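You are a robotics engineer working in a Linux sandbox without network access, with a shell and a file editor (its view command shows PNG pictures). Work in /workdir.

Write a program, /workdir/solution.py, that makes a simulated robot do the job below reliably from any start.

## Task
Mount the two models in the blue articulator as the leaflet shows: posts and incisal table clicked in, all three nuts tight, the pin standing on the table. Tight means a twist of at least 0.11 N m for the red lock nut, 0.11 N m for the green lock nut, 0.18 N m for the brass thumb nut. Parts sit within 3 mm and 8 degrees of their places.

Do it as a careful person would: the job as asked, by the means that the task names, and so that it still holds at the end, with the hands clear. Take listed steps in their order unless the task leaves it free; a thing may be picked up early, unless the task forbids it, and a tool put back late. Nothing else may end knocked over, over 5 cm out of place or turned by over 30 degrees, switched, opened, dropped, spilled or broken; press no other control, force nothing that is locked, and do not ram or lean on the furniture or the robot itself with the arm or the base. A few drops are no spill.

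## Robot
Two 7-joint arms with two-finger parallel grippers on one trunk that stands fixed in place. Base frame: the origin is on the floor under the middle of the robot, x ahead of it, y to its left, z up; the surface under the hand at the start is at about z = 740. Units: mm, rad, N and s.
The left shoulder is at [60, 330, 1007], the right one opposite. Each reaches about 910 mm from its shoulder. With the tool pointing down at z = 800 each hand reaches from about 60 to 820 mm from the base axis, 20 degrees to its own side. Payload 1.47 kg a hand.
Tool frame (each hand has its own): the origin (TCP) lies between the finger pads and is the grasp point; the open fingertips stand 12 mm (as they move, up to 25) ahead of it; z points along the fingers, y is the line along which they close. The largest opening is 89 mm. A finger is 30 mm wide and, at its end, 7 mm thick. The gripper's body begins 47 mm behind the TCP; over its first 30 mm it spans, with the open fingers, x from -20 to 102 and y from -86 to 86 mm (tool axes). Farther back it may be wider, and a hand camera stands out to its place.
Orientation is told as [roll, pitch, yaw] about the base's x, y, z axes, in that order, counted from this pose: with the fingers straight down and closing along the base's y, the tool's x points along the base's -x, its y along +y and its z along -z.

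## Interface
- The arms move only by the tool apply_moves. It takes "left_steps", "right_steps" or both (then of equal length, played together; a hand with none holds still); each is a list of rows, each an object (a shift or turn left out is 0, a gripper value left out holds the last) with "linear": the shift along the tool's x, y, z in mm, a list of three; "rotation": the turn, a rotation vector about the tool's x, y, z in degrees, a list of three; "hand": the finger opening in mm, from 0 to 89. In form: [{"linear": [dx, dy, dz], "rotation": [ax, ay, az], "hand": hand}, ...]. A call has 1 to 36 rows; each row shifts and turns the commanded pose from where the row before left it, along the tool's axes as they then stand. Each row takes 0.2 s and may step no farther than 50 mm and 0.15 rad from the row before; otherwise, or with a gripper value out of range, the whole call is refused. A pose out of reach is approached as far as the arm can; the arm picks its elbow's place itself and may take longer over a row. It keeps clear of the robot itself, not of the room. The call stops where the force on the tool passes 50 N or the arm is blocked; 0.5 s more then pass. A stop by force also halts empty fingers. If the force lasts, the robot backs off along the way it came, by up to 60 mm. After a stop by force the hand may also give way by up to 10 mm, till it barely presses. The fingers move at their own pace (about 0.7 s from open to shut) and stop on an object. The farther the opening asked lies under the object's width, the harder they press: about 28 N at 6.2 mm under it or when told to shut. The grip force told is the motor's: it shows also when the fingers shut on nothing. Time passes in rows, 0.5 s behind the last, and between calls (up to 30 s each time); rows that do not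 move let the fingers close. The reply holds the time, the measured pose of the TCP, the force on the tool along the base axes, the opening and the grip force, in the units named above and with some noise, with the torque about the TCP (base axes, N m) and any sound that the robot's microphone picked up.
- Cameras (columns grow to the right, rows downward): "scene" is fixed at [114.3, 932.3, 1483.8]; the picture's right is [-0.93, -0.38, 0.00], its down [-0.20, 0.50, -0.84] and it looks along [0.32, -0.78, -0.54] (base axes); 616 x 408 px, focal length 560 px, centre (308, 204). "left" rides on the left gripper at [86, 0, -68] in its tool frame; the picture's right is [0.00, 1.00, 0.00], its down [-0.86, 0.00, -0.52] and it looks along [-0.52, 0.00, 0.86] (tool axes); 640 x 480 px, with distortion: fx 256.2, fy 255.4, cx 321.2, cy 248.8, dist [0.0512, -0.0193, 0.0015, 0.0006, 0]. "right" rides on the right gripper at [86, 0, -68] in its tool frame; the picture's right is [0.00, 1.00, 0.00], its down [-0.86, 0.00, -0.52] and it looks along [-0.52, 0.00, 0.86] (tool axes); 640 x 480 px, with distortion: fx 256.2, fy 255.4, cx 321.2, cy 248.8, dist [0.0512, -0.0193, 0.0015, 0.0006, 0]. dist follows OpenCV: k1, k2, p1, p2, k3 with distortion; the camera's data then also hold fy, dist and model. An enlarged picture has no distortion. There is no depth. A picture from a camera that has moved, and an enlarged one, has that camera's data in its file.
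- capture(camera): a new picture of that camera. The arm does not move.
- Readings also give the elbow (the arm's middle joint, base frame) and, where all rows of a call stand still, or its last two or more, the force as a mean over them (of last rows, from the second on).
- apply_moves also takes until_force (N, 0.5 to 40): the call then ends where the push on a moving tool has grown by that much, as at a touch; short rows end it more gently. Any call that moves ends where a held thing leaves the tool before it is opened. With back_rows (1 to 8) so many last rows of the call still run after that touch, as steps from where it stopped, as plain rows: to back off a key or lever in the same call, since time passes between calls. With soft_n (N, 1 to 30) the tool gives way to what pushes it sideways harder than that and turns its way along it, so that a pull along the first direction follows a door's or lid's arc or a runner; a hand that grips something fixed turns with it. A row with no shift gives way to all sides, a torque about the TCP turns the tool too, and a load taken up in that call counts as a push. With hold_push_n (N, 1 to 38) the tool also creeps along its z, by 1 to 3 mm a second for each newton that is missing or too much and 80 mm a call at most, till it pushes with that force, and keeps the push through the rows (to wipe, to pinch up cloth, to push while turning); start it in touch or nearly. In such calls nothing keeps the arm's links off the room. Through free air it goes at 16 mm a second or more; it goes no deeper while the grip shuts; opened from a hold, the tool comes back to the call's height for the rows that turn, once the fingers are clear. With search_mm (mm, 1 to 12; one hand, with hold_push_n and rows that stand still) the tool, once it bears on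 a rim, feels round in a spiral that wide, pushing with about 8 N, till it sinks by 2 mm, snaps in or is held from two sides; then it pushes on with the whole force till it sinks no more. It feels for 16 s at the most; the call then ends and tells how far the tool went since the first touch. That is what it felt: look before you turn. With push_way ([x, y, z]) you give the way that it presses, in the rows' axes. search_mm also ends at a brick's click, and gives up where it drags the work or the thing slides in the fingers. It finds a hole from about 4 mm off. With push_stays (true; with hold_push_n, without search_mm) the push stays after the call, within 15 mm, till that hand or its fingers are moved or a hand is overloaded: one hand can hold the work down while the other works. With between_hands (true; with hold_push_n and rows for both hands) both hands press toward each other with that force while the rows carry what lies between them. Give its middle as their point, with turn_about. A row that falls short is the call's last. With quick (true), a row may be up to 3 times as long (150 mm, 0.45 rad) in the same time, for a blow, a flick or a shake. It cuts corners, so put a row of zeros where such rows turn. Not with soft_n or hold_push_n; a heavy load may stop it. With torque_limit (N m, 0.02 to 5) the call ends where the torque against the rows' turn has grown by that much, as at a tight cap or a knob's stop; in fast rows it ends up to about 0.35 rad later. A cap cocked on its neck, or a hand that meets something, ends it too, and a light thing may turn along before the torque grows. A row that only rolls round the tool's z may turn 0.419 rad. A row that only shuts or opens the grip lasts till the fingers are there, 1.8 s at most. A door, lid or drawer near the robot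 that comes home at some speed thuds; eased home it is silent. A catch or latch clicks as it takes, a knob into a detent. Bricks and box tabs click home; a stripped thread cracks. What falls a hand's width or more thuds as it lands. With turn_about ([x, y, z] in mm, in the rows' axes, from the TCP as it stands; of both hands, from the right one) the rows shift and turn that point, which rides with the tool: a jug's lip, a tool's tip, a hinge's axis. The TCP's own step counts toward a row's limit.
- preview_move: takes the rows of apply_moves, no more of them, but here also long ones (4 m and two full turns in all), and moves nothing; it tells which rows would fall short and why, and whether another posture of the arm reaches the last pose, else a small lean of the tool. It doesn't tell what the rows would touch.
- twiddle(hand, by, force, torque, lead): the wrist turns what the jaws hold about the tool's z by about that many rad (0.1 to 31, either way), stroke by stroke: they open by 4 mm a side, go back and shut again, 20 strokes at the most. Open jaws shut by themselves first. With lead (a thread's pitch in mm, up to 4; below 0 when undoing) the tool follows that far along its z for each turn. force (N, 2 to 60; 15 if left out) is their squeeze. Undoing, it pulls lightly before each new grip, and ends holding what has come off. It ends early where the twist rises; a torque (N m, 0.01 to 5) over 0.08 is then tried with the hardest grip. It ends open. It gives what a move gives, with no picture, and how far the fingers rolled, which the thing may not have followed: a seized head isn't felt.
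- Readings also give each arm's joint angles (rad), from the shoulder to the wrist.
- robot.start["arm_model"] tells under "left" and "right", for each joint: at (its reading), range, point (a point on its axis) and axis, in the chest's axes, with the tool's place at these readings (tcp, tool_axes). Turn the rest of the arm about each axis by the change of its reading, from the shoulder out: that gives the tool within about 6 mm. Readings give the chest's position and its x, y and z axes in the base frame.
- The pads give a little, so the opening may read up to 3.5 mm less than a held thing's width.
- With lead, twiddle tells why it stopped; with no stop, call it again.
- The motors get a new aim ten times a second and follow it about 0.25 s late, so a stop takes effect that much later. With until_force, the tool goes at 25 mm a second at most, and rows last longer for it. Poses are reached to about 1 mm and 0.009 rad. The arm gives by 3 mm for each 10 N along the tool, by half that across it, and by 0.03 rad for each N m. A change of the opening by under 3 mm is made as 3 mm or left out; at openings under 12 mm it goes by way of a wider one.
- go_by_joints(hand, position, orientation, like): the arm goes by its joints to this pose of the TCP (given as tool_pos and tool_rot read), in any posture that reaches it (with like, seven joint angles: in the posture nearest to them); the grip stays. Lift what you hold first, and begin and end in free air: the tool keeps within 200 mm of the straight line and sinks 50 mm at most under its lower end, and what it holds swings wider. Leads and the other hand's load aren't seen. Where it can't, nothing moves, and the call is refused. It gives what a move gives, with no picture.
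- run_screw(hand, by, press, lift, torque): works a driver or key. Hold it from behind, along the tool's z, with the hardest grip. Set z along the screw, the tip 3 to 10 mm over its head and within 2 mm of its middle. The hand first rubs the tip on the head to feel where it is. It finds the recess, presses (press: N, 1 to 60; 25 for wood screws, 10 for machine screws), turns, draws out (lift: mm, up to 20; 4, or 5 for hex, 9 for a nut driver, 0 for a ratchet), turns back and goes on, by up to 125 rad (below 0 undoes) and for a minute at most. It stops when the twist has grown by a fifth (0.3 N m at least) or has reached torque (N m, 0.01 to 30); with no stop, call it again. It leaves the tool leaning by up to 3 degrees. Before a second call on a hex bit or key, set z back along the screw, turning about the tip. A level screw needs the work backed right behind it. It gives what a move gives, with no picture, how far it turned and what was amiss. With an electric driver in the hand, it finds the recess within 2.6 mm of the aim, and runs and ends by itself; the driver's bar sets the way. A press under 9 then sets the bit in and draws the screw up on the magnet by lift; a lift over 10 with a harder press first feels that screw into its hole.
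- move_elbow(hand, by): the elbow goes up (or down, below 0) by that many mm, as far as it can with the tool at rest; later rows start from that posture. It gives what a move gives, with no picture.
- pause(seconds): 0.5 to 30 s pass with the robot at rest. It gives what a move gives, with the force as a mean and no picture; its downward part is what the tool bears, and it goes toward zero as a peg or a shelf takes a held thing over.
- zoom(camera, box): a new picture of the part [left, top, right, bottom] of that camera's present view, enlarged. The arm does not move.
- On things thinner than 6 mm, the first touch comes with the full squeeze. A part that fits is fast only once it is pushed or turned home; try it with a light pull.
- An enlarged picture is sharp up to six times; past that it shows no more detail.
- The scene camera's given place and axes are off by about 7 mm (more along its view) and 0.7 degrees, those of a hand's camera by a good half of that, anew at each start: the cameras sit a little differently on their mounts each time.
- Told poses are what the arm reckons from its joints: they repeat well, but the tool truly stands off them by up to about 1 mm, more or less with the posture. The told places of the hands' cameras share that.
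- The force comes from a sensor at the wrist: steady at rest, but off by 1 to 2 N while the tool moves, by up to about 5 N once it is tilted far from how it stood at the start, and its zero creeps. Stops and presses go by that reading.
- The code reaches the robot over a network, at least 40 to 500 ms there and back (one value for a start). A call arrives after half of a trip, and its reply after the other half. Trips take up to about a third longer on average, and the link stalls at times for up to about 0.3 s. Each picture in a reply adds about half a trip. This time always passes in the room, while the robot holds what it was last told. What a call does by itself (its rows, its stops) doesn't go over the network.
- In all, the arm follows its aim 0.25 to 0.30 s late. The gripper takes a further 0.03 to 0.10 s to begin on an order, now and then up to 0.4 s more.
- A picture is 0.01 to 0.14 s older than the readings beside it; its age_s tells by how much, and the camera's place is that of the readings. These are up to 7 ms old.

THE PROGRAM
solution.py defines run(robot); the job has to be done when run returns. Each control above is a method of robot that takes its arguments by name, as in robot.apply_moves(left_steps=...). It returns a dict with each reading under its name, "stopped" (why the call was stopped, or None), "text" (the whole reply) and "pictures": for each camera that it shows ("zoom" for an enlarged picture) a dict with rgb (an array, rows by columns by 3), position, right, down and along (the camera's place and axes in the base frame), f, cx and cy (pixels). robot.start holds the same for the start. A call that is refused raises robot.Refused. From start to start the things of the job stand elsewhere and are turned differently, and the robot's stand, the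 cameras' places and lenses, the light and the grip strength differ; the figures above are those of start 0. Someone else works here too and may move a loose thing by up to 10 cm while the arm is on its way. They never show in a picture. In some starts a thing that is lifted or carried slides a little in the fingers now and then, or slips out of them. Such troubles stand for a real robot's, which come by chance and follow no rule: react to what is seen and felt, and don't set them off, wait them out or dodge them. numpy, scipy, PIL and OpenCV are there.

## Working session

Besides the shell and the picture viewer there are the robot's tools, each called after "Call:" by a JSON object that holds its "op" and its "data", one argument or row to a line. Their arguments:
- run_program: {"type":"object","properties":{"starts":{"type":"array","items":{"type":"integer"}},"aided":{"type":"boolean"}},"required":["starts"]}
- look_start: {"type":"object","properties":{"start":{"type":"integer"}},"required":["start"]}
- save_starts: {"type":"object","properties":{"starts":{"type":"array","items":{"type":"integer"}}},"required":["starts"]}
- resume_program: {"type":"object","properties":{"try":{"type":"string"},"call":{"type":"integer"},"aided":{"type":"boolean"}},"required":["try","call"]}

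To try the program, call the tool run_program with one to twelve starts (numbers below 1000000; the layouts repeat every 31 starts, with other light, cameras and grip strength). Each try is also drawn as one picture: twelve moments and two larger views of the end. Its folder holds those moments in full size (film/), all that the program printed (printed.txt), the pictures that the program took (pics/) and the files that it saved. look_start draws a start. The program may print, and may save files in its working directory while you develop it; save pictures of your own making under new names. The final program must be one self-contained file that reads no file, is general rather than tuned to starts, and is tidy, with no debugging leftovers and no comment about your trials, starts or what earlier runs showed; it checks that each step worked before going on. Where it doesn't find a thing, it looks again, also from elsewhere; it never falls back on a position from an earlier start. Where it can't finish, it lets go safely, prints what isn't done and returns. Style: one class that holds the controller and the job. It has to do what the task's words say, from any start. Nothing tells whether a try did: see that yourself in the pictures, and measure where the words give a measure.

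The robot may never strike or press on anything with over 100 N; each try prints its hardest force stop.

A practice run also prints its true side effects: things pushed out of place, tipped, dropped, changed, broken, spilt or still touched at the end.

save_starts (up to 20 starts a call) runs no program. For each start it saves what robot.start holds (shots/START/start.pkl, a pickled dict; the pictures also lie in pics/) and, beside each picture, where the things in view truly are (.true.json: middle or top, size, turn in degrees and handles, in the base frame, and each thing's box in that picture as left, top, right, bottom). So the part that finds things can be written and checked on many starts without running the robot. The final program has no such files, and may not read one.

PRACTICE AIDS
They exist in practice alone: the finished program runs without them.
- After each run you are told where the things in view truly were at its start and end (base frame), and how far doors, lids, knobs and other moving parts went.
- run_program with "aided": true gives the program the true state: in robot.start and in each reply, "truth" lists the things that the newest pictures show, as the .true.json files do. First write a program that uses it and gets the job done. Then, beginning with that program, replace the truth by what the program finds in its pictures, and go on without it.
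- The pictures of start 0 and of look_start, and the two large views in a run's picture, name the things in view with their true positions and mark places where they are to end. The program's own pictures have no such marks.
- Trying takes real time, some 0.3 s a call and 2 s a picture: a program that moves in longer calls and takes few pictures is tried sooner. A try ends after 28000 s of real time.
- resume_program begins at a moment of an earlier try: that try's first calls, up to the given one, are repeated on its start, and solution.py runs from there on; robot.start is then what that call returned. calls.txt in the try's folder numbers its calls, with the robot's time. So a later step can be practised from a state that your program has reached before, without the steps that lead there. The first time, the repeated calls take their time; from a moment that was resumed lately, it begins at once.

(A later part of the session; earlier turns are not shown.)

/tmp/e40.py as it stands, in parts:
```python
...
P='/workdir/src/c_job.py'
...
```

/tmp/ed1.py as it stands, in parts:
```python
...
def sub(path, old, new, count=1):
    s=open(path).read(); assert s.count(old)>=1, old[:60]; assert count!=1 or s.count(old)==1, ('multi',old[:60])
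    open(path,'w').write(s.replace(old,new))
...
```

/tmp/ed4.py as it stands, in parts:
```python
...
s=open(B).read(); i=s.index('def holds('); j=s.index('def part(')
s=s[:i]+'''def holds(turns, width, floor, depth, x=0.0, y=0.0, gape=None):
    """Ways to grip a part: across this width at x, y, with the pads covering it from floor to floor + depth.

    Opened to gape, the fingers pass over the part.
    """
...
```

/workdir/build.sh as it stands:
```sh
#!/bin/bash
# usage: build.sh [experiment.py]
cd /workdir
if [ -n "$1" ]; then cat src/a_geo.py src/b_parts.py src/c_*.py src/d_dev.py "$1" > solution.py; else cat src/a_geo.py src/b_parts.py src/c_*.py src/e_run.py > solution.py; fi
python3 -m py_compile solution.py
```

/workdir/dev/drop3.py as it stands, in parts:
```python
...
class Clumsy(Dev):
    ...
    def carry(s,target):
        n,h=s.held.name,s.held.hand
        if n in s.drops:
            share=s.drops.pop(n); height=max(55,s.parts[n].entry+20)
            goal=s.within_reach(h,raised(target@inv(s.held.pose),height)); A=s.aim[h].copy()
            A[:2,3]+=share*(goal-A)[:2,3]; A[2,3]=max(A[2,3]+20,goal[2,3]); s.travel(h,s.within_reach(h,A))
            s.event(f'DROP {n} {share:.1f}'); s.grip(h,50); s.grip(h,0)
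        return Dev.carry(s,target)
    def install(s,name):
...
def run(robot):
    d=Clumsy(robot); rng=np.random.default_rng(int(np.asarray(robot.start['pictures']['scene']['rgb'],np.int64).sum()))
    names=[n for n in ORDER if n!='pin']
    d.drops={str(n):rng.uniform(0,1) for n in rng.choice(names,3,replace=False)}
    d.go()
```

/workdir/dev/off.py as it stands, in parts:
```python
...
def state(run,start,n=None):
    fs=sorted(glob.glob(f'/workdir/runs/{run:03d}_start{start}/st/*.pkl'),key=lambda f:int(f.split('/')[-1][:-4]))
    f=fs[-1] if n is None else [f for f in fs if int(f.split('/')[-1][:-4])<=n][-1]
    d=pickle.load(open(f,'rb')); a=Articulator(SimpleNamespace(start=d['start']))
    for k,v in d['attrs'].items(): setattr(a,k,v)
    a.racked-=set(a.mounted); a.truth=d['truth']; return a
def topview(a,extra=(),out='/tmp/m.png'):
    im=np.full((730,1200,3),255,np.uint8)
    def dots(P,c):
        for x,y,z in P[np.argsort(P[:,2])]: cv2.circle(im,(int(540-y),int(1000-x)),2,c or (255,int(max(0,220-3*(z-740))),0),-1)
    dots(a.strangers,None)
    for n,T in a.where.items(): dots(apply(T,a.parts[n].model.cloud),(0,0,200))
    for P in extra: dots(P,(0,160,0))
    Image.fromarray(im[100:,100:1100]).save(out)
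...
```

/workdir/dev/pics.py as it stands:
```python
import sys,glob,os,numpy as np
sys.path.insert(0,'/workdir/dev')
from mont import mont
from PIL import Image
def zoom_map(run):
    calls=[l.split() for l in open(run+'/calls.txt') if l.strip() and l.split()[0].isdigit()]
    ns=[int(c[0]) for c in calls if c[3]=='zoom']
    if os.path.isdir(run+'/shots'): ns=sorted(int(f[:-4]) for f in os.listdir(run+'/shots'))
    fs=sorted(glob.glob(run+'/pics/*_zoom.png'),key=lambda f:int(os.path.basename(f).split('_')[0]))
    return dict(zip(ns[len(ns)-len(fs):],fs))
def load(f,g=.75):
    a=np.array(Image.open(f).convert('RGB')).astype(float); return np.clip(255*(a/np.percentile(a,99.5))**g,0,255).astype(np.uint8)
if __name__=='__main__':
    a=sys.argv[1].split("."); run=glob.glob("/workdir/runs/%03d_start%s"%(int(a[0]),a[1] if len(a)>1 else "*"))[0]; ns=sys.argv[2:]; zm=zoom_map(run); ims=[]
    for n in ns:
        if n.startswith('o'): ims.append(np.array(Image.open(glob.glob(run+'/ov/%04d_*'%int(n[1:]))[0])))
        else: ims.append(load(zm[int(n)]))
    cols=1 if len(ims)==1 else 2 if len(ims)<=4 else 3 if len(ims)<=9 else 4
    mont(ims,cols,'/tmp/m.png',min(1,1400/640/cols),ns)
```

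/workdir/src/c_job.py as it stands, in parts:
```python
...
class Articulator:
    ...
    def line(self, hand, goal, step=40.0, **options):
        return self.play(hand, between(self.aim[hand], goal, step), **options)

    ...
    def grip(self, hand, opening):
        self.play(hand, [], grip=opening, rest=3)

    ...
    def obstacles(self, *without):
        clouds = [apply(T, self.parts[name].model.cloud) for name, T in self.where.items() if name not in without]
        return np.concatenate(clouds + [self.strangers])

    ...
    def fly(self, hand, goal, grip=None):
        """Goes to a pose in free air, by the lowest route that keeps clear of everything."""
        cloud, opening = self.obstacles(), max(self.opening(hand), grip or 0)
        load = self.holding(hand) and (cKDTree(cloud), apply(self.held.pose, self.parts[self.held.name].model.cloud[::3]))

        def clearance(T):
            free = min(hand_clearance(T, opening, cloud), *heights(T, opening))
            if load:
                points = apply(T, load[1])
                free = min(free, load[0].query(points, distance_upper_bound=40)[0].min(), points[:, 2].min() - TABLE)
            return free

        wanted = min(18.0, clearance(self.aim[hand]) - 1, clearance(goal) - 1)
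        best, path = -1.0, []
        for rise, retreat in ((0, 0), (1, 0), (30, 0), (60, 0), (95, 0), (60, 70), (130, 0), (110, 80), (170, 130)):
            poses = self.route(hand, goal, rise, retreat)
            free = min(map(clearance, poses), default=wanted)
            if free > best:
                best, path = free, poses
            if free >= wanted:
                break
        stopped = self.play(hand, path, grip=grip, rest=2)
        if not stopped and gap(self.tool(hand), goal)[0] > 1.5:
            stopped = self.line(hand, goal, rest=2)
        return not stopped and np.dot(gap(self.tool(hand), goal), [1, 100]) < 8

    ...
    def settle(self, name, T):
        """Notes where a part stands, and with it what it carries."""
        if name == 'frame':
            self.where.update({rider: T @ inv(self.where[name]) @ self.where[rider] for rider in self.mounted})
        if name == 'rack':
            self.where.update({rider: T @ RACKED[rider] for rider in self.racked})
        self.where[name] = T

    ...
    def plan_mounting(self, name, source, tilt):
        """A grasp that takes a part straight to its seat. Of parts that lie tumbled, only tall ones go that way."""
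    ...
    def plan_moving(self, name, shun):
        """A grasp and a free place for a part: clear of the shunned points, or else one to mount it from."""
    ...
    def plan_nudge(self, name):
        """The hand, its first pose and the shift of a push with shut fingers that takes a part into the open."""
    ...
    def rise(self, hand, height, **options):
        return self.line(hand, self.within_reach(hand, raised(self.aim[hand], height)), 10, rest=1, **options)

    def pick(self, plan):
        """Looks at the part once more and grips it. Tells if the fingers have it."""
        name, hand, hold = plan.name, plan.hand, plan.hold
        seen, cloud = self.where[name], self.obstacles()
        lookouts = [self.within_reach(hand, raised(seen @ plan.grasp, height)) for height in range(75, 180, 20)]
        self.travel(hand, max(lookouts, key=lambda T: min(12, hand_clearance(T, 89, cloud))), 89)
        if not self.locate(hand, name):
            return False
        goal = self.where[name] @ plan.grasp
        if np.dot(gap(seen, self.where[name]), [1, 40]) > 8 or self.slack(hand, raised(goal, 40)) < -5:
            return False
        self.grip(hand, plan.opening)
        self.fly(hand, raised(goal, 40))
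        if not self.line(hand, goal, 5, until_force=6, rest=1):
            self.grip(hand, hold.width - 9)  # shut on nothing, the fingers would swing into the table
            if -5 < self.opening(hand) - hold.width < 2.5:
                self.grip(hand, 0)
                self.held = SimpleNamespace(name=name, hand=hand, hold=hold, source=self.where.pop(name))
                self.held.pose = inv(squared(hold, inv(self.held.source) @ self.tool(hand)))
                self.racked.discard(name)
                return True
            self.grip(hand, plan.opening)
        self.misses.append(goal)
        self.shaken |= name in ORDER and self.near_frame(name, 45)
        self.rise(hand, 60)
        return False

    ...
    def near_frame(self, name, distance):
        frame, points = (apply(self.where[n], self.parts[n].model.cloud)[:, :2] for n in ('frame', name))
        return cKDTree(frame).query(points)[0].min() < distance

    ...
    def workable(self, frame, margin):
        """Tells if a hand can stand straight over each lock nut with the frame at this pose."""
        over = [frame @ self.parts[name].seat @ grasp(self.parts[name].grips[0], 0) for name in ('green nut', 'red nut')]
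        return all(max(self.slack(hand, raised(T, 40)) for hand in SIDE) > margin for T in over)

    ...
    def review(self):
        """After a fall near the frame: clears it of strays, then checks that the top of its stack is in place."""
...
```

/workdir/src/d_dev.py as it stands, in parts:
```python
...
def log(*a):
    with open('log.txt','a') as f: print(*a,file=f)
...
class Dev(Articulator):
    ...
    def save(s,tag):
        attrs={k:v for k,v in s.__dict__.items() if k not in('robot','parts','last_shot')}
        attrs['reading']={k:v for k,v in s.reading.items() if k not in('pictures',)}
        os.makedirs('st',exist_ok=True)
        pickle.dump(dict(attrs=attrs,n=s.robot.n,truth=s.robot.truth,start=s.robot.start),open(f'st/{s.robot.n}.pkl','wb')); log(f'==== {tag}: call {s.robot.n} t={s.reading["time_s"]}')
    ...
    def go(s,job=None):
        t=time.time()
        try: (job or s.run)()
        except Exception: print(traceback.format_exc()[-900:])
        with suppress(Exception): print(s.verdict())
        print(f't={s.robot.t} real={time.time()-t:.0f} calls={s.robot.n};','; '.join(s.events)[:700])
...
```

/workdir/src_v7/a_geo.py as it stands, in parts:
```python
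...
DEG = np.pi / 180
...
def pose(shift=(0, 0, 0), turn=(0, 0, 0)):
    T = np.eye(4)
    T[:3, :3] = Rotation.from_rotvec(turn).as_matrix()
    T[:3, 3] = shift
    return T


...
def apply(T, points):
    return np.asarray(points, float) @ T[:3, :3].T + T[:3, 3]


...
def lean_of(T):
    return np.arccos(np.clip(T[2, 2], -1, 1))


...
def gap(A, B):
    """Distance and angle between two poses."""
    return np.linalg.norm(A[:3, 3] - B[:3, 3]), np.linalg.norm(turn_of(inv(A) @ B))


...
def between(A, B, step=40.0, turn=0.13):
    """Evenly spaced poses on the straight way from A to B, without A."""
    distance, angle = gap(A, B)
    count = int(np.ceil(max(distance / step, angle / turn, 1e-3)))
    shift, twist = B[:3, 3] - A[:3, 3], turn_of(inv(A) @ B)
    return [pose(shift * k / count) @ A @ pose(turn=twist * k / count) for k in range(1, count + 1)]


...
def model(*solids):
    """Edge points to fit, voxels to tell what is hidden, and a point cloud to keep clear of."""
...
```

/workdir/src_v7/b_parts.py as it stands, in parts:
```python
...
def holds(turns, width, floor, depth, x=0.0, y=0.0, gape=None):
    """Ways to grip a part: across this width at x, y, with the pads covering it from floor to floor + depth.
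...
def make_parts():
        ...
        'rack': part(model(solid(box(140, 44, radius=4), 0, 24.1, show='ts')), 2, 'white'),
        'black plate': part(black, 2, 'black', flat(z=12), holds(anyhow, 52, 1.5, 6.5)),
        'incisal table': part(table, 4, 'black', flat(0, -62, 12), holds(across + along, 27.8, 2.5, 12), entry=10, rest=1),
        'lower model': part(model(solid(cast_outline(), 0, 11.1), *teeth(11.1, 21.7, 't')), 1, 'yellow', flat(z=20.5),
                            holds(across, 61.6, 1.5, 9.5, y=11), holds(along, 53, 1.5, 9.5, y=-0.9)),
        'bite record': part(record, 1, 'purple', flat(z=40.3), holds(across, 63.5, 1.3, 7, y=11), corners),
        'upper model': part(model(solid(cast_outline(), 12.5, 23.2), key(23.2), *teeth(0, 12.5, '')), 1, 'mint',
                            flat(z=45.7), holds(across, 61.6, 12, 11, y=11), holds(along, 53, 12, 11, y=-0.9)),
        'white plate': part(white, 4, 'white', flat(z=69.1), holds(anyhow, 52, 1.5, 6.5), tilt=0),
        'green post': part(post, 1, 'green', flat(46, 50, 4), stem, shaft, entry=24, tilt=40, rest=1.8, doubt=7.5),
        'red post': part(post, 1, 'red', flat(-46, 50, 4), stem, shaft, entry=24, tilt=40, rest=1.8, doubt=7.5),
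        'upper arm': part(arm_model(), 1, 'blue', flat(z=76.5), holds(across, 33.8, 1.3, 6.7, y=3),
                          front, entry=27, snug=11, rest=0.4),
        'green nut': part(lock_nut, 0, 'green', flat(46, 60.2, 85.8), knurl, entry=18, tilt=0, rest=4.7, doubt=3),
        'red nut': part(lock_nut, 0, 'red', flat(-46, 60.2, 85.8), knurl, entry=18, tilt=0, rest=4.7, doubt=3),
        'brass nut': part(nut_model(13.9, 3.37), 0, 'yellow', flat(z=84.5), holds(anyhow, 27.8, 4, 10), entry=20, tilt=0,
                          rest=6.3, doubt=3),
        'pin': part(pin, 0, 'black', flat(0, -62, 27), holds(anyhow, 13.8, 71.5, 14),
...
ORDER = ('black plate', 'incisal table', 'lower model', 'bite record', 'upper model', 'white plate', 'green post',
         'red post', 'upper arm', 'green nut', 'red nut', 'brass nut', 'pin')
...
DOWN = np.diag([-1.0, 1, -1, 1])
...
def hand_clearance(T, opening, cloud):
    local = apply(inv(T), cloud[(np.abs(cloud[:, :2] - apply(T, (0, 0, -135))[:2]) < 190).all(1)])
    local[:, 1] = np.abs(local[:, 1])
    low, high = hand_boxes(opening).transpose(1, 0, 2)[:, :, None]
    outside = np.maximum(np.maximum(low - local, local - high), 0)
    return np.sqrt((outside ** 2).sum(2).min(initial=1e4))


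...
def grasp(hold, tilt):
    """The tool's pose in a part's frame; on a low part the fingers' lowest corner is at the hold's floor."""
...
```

```bash
cd /workdir && export OMP_NUM_THREADS=1 && python3 - <<'E'
exec(open('/tmp/ed1.py').read())
sub('src/c_job.py','''        wanted = min(18.0, clearance(self.aim[hand]) - 1, clearance(goal) - 1)
        best, path = -1.0, []
''','''        ends = [(T, clearance(T) - 1) for T in (self.aim[hand], goal)]

        def surplus(T):
            """The clearance beyond what is wanted; next to a cramped start or goal that is less."""
            return clearance(T) - min(18.0, *(free + np.dot(gap(T, end), [0.15, 15]) for end, free in ends))

        best, path = -np.inf, []
''')
sub('src/c_job.py','''            free = min(map(clearance, poses), default=wanted)
            if free > best:
                best, path = free, poses
            if free >= wanted:
                break
''','''            worst = min((surplus(T) for A, B in zip([self.aim[hand]] + poses, poses) for T in between(A, B, 14, 0.05)),
                        default=0.0)
            if worst - 0.01 * rise > best:
                best, path = worst - 0.01 * rise, poses
            if worst >= 0:
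                break
''')
E
./build.sh dev/full.py; cat > dev/moved.py <<'E'
# offline: how often has a part that was moved no plan?
import sys,time,collections; sys.path.insert(0,'/workdir/dev')
from off import *
runs={}
for r in sorted(glob.glob('/workdir/runs/04[2469]_start*')+glob.glob('/workdir/runs/050_start*')):
    st=int(r.split('start')[1])
    if os.path.exists(r+'/log.txt') and '==== pin: call' in open(r+'/log.txt').read(): runs.setdefault(st%31,r)
def cases(lay,count):
    r=runs[lay]; seen=set()
    for l in open(r+'/log.txt'):
        if l.startswith('==== ') and 'hunt' not in l:
            n,c=l[5:].split(': call '); c=int(c.split()[0])
            if n in seen or n=='black plate' and False: continue
            seen.add(n); run,st=r.split('/')[-1].split('_start')
            rng=np.random.default_rng(lay*1000+c); k=0
            for _ in range(60):
                a=state(int(run),int(st),c) if k or _==0 else a
                if n=='black plate' and not a.workable(a.where['frame'],1): pass
                mover='rack' if n in a.racked else n; ang=rng.uniform(0,2*np.pi); d=rng.uniform(40,100)
                T=pose((d*np.cos(ang),d*np.sin(ang),0))@a.where[mover]; P=apply(T,a.parts[mover].model.cloud)
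                riders=[mover]+(list(a.racked) if mover=='rack' else [])
                own=np.concatenate([apply(X,a.parts[m].model.cloud) for m,X in a.where.items() if m not in riders])
                if cKDTree(own[:,:2]).query(P[:,:2])[0].min()<11 or cKDTree(a.strangers[:,:2]).query(P[:,:2])[0].min()<6 or P[:,0].min()<240: continue
                a.settle(mover,T); yield (int(run),int(st),c,n,mover,T),a; k+=1
                if k==count: break
def judge(a,n):
    if a.plan_mounting(n,a.where[n],a.parts[n].tilt): return 'mount'
    if a.plan_moving(n,()): return 'move'
    if n in a.racked: return 'FAIL'
    try: a.plan_nudge(n); return 'nudge'
    except RuntimeError: return 'FAIL'
if __name__=='__main__':
    half=int(sys.argv[1]); out=[]
    for lay in sorted(runs)[half::2]:
        for key,a in cases(lay,int(sys.argv[2])):
            t=time.time(); v=judge(a,key[3]); out.append((key,v,time.time()-t))
        pickle.dump(out,open(f'/tmp/moved{half}.pkl','wb'))
    print(len(runs),collections.Counter(v for _,v,_ in out))
E
(timeout 3000 python3 dev/moved.py 0 3 > /tmp/mo0.txt 2>&1 &  timeout 3000 python3 dev/moved.py 1 3 > /tmp/mo1.txt 2>&1; wait); cat /tmp/mo0.txt /tmp/mo1.txt
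```

```text
Still running in the background as job /tmp/bash_jobs.1000/6a2c99d79eeb (pid 7694).
```

```bash
cd /workdir; cat > /tmp/mo.py <<'E'
import pickle,collections,numpy as np
o=[x for h in (0,1) for x in pickle.load(open(f'/tmp/moved{h}.pkl','rb'))]
print(len(o),collections.Counter(v for _,v,_ in o),'mean s',np.mean([t for *_,t in o]).round(1),'max',max(t for *_,t in o))
for k,v,t in o:
    if v in('FAIL','nudge'): print(v,k[:5],k[5][:2,3].round(),round(t))
E
python3 /tmp/mo.py; cat /tmp/mo0.txt /tmp/mo1.txt
```

```text
624 Counter({'mount': 563, 'move': 56, 'FAIL': 3, 'nudge': 2}) mean s 1.2 max 152.68619894981384
FAIL (46, 128, 432, 'red nut', 'red nut') [724.   7.] 127
FAIL (46, 130, 232, 'white plate', 'white plate') [754.  57.] 75
nudge (46, 132, 613, 'brass nut', 'brass nut') [ 714. -115.] 153
FAIL (46, 133, 373, 'green nut', 'green nut') [758.  53.] 114
nudge (44, 139, 246, 'white plate', 'white plate') [745. 208.] 73
```

```bash
cd /workdir; sleep 240; python3 /tmp/mo.py; cat /tmp/mo0.txt /tmp/mo1.txt
```

```text
1170 Counter({'mount': 1062, 'move': 99, 'FAIL': 5, 'nudge': 4}) mean s 1.1 max 200.23267817497253
FAIL (46, 128, 432, 'red nut', 'red nut') [724.   7.] 127
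FAIL (46, 130, 232, 'white plate', 'white plate') [754.  57.] 75
nudge (46, 132, 613, 'brass nut', 'brass nut') [ 714. -115.] 153
FAIL (46, 133, 373, 'green nut', 'green nut') [758.  53.] 114
nudge (44, 139, 246, 'white plate', 'white plate') [745. 208.] 73
FAIL (42, 85, 142, 'lower model', 'lower model') [587. 198.] 28
FAIL (42, 56, 190, 'upper model', 'upper model') [916. 170.] 42
nudge (42, 56, 190, 'upper model', 'upper model') [901. 144.] 28
nudge (42, 58, 400, 'red nut', 'red nut') [662. -54.] 200
30 Counter({'mount': 526, 'move': 56, 'FAIL': 2, 'nudge': 1})
30 Counter({'mount': 536, 'move': 43, 'FAIL': 3, 'nudge': 3})
```

```bash
cd /workdir; export OMP_NUM_THREADS=1; cat > /tmp/w5.py <<'E'
import sys; sys.path.insert(0,'/workdir/dev')
from off import *
o=[x for h in (0,1) for x in pickle.load(open(f'/tmp/moved{h}.pkl','rb'))]; ims=[]
for (run,st,c,n,mv,T),v,t in o:
    if v in('FAIL','nudge') and n!='upper model':
        a=state(run,st,c); a.where.pop(mv); topview(a,[apply(T,a.parts[mv].model.cloud)])
        im=np.pad(np.array(Image.open('/tmp/m.png')),((200,200),(200,200),(0,0)),constant_values=255); u,w=int(440-T[1,3])+200,int(900-T[0,3])+200
        im=im[w-150:w+150,u-160:u+160].copy(); cv2.putText(im,f'{st} {n} {v}',(4,290),0,.5,(0,0,0),1); im[:,-1]=0; im[-1]=0; ims.append(im)
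ims+=[ims[0]*0+255]*(8-len(ims))
Image.fromarray(np.vstack([np.hstack(ims[:4]),np.hstack(ims[4:8])])).save('/tmp/m.png')
E
python3 /tmp/w5.py
```

```text
(no output)
```

View /tmp/m.png

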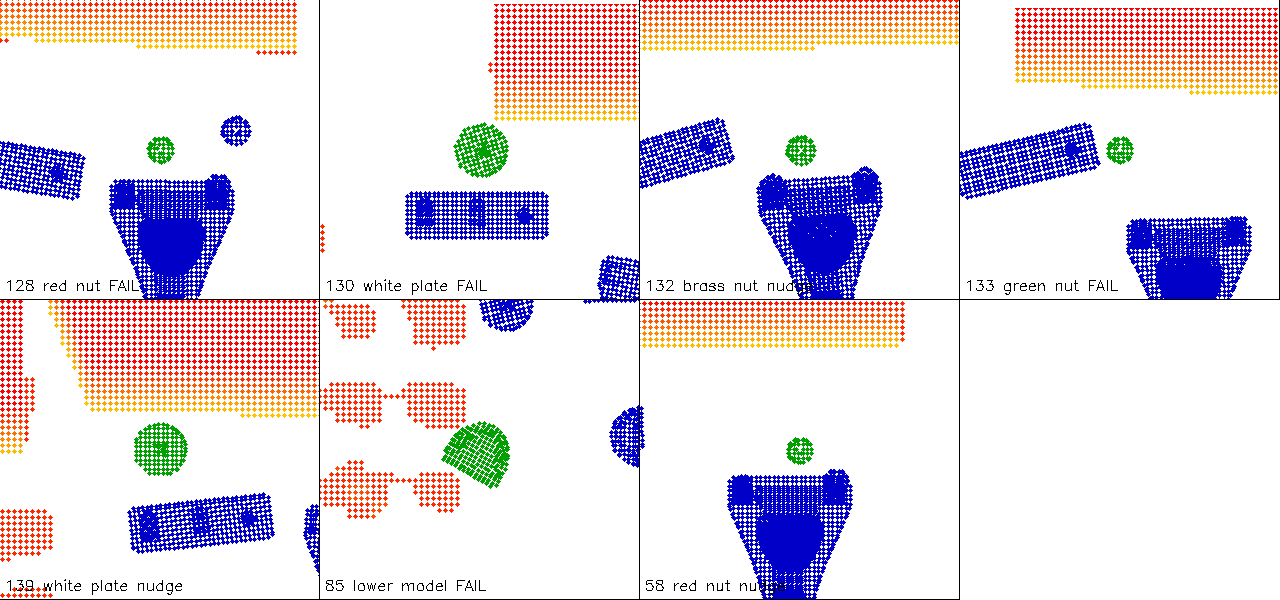

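```bash
cd /workdir; export OMP_NUM_THREADS=1; python3 - <<'E'
exec(open('/tmp/ed1.py').read())
sub('src/b_parts.py',"""holds(anyhow, 52, 1.5, 6.5), tilt=0),""","""holds(anyhow, 52, 1.5, 6.5),
                            holds(anyhow[::2], 6, 16, 12, gape=18), tilt=0),""")
E
cat > dev/x.py <<'E'
def run(robot):
    if robot.start['time_s']<1: return Dev(robot).go()
    late=robot.start['time_s']>1000
    d=Dev(robot,'/workdir/runs/050_start185/st/646.pkl' if late else '/workdir/runs/050_start193/st/233.pkl')
    def job():
        name='green nut' if late else 'white plate'
        for k in range(10):
            if name in d.mounted: break
            d.review() if d.shaken else d.install(name)
        print(d.mounted[-1])
    d.go(job)
E
./build.sh dev/x.py; cat > /tmp/w6.py <<'E'
import sys,time; sys.path.insert(0,'/workdir/dev')
from off import *
from moved import judge
o=[x for h in (0,1) for x in pickle.load(open(f'/tmp/moved{h}.pkl','rb'))]
def show(a):
    t=time.time(); pl=a.plan_moving('white plate',()); print(pl and (pl.hand,pl.hold.width,round(lean_of(pl.grasp@DOWN)/DEG),round(pl.cost)),round(time.time()-t))
show(state(50,193))
for (run,st,c,n,mv,T),v,t in o:
    if v in('FAIL','nudge') and n=='white plate':
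        a=state(run,st,c); a.settle(mv,T); show(a)
show(state(49,171,244)); show(state(49,172,205))
E
python3 /tmp/w6.py; ls runs/050_start193/st runs/050_start185/st | tr '\n' ' '; sed -n '232,236p' runs/050_start193/calls.txt; grep -E "^ *64[5-7] " runs/050_start185/calls.txt
```

```text
('left', 6, 0, 15) 3
('left', 6, 12, 25) 3
('left', 6, 0, 8) 3
('left', 6, 0, 5) 2
('left', 6, 8, 15) 3
runs/050_start185/st: 109.pkl 153.pkl 180.pkl 188.pkl 196.pkl 233.pkl 256.pkl 278.pkl 305.pkl 344.pkl 357.pkl 381.pkl 400.pkl 421.pkl 427.pkl 446.pkl 467.pkl 488.pkl 530.pkl 574.pkl 599.pkl 611.pkl 636.pkl 646.pkl 664.pkl 691.pkl 699.pkl 707.pkl 716.pkl 724.pkl 73.pkl 732.pkl 740.pkl 747.pkl 754.pkl 760.pkl 766.pkl 774.pkl 780.pkl 797.pkl 822.pkl 828.pkl 97.pkl  runs/050_start193/st: 138.pkl 164.pkl 186.pkl 216.pkl 226.pkl 233.pkl 71.pkl 99.pkl 232 410.0 s zoom
233 410.5 s zoom
234 444.1 s apply_moves
235 444.3 s capture
645 1553.5 s zoom
646 1554.2 s zoom
647 1570.2 s apply_moves
```

Call:
{"op": "resume_program", "data": {
  "try": "050_start193",
  "call": 233,
  "aided": true
}}

```text
start 193: the program ran to its end; ended at 503 s after 51 calls; force stops 0; side effects: none; picture: runs/051_start193/film.png
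truly, at the start (base frame, mm): articulator frame middle [601.0, -82.0, 750.0], turned -87.0 degrees; incisal pin middle [753.0, -6.0, 789.0], turned -94.0 degrees; black mounting plate middle [434.0, -90.0, 746.0], turned 143.0 degrees; white mounting plate middle [594.0, 196.0, 755.0], turned 0.0 degrees; yellow lower model middle [383.0, 113.0, 752.0], turned -110.0 degrees; purple bite record middle [394.0, -214.0, 744.0], turned -69.0 degrees; green upper model middle [608.0, 54.0, 754.0], turned 64.0 degrees; upper arm middle [740.0, -293.0, 748.0], turned -90.0 degrees; red post middle [759.0, 41.0, 793.0], turned -94.0 degrees; red lock nut middle [591.0, -182.0, 747.0], turned 39.0 degrees; green post middle [762.0, 93.0, 793.0], turned -94.0 degrees; green lock nut middle [631.0, -338.0, 747.0], turned 128.0 degrees; incisal table middle [536.0, -240.0, 747.0], turned 0.0 degrees; brass thumb nut middle [471.0, 59.0, 747.0], turned -78.0 degrees; small steel ring middle [549.0, 295.0, 767.0], turned -90.0 degrees; yellow silicone ring middle [634.0, 295.0, 767.0], turned -90.0 degrees
truly, at the end (base frame, mm): articulator frame middle [601.0, -81.0, 750.0], turned -87.0 degrees; incisal pin middle [753.0, -6.0, 789.0], turned -94.0 degrees; black mounting plate middle [608.0, -81.0, 758.0], turned -87.0 degrees; white mounting plate middle [607.0, -81.0, 824.0], turned 92.0 degrees; yellow lower model middle [607.0, -81.0, 772.0], turned -87.0 degrees; purple bite record middle [604.0, -81.0, 784.0], turned -87.0 degrees; green upper model middle [607.0, -81.0, 800.0], turned -88.0 degrees; upper arm middle [740.0, -293.0, 748.0], turned -90.0 degrees; red post middle [759.0, 41.0, 793.0], turned -94.0 degrees; red lock nut middle [591.0, -182.0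, 747.0], turned 39.0 degrees; green post middle [762.0, 93.0, 793.0], turned -94.0 degrees; green lock nut middle [631.0, -338.0, 747.0], turned 128.0 degrees; incisal table middle [545.0, -85.0, 760.0], turned -87.0 degrees; brass thumb nut middle [471.0, 59.0, 747.0], turned -78.0 degrees; post rack middle [756.0, 41.0, 752.0], turned -94.0 degrees; ring carrier middle [599.0, 510.0, 747.0], turned -90.0 degrees
white plate
VERDICT 1.6 mm (incisal table), 1 deg (white plate)
t=502.1 real=60 calls=284; #233 aside white plate
```

Call:
{"op": "resume_program", "data": {
  "try": "050_start185",
  "call": 646,
  "aided": true
}}

```text
start 185: the program ran to its end; ended at 2059 s after 140 calls; force stops 0; side effects: none; picture: runs/052_start185/film.png
truly, at the start (base frame, mm): articulator frame middle [604.0, -88.0, 750.0], turned -109.0 degrees; incisal pin middle [701.0, 41.0, 789.0], turned -83.0 degrees; black mounting plate middle [486.0, 130.0, 746.0], turned 75.0 degrees; white mounting plate middle [574.0, 183.0, 755.0], turned -109.0 degrees; yellow lower model middle [419.0, 15.0, 752.0], turned -102.0 degrees; purple bite record middle [459.0, -263.0, 744.0], turned 32.0 degrees; green upper model middle [400.0, -103.0, 754.0], turned 126.0 degrees; upper arm middle [622.0, -332.0, 748.0], turned -91.0 degrees; red post middle [698.0, 88.0, 793.0], turned -83.0 degrees; red lock nut middle [329.0, -11.0, 747.0], turned 23.0 degrees; green post middle [692.0, 140.0, 793.0], turned -83.0 degrees; green lock nut middle [675.0, -227.0, 747.0], turned -177.0 degrees; incisal table middle [735.0, -93.0, 747.0], turned 46.0 degrees; brass thumb nut middle [565.0, 60.0, 747.0], turned 150.0 degrees; small steel ring middle [499.0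, 295.0, 767.0], turned -90.0 degrees; yellow silicone ring middle [584.0, 295.0, 767.0], turned -90.0 degrees
truly, at the end (base frame, mm): articulator frame middle [604.0, -88.0, 750.0], turned -109.0 degrees; incisal pin middle [701.0, 39.0, 789.0], turned -83.0 degrees; black mounting plate middle [611.0, -90.0, 758.0], turned 71.0 degrees; white mounting plate middle [611.0, -91.0, 824.0], turned -109.0 degrees; yellow lower model middle [610.0, -90.0, 772.0], turned -109.0 degrees; purple bite record middle [607.0, -90.0, 784.0], turned -109.0 degrees; green upper model middle [610.0, -91.0, 800.0], turned -109.0 degrees; upper arm middle [603.0, -88.0, 825.0], turned -109.0 degrees; red post middle [675.0, -64.0, 791.0], turned -109.0 degrees; red lock nut middle [329.0, -11.0, 747.0], turned 23.0 degrees; green post middle [646.0, -151.0, 791.0], turned -109.0 degrees; green lock nut middle [653.0, -153.0, 833.0], turned 171.0 degrees; incisal table middle [552.0, -70.0, 760.0], turned -19.0 degrees; brass thumb nut middle [565.0, 60.0, 747.0], turned 150.0 degrees; ring carrier middle [549.0, 510.0, 747.0], turned -90.0 degrees; leaflet middle [875.0, -54.0, 873.0], turned -91.0 degrees
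green nut
VERDICT 1.7 mm (upper model), 0 deg (black plate)
t=2056.7 real=488 calls=786; #646 aside green nut; #695 hunt green nut True lean 90; #695 aside green nut; #738 hunt green nut True lean 0
```

```bash
cd /workdir; export OMP_NUM_THREADS=1; python3 - <<'E'
exec(open('/tmp/ed1.py').read())
sub('src/c_job.py','''        if not self.line(hand, goal, 5, until_force=6, rest=1):
            self.grip(hand, hold.width - 9)''','''        stopped = self.line(hand, goal, 5, until_force=6, rest=1)
        if not stopped:
            self.grip(hand, hold.width - 9)''')
sub('src/c_job.py','''self.shaken |= name in ORDER and self.near_frame(name, 45)
        self.rise(hand, 60)''','''self.shaken |= name in ORDER and self.near_frame(name, 150 if stopped else 45)
        self.rise(hand, 60)''')
sub('dev/drop3.py','''A[2,3]=max(A[2,3]+20,goal[2,3]); s.travel''','''A[2,3]=max(A[2,3]+20,goal[2,3]); cl=s.obstacles()
            while hand_clearance(A,60,cl)<15 or cKDTree(cl).query(apply(A@s.held.pose,s.parts[n].model.cloud))[0].min()<12: A[2,3]+=8
            s.travel''')
sub('dev/drop3.py',"names=[n for n in ORDER if n!='pin']","names=list(ORDER[1:])")
E
./build.sh dev/drop3.py; cat dev/drop3.py | sed -n 2,14p
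```

```text
class Clumsy(Dev):
    drops={}; flips=()
    def carry(s,target):
        n,h=s.held.name,s.held.hand
        if n in s.drops:
            share=s.drops.pop(n); height=max(55,s.parts[n].entry+20)
            goal=s.within_reach(h,raised(target@inv(s.held.pose),height)); A=s.aim[h].copy()
            A[:2,3]+=share*(goal-A)[:2,3]; A[2,3]=max(A[2,3]+20,goal[2,3]); cl=s.obstacles()
            while hand_clearance(A,60,cl)<15 or cKDTree(cl).query(apply(A@s.held.pose,s.parts[n].model.cloud))[0].min()<12: A[2,3]+=8
            s.travel(h,s.within_reach(h,A))
            s.event(f'DROP {n} {share:.1f}'); s.grip(h,50); s.grip(h,0)
        return Dev.carry(s,target)
    def install(s,name):
```

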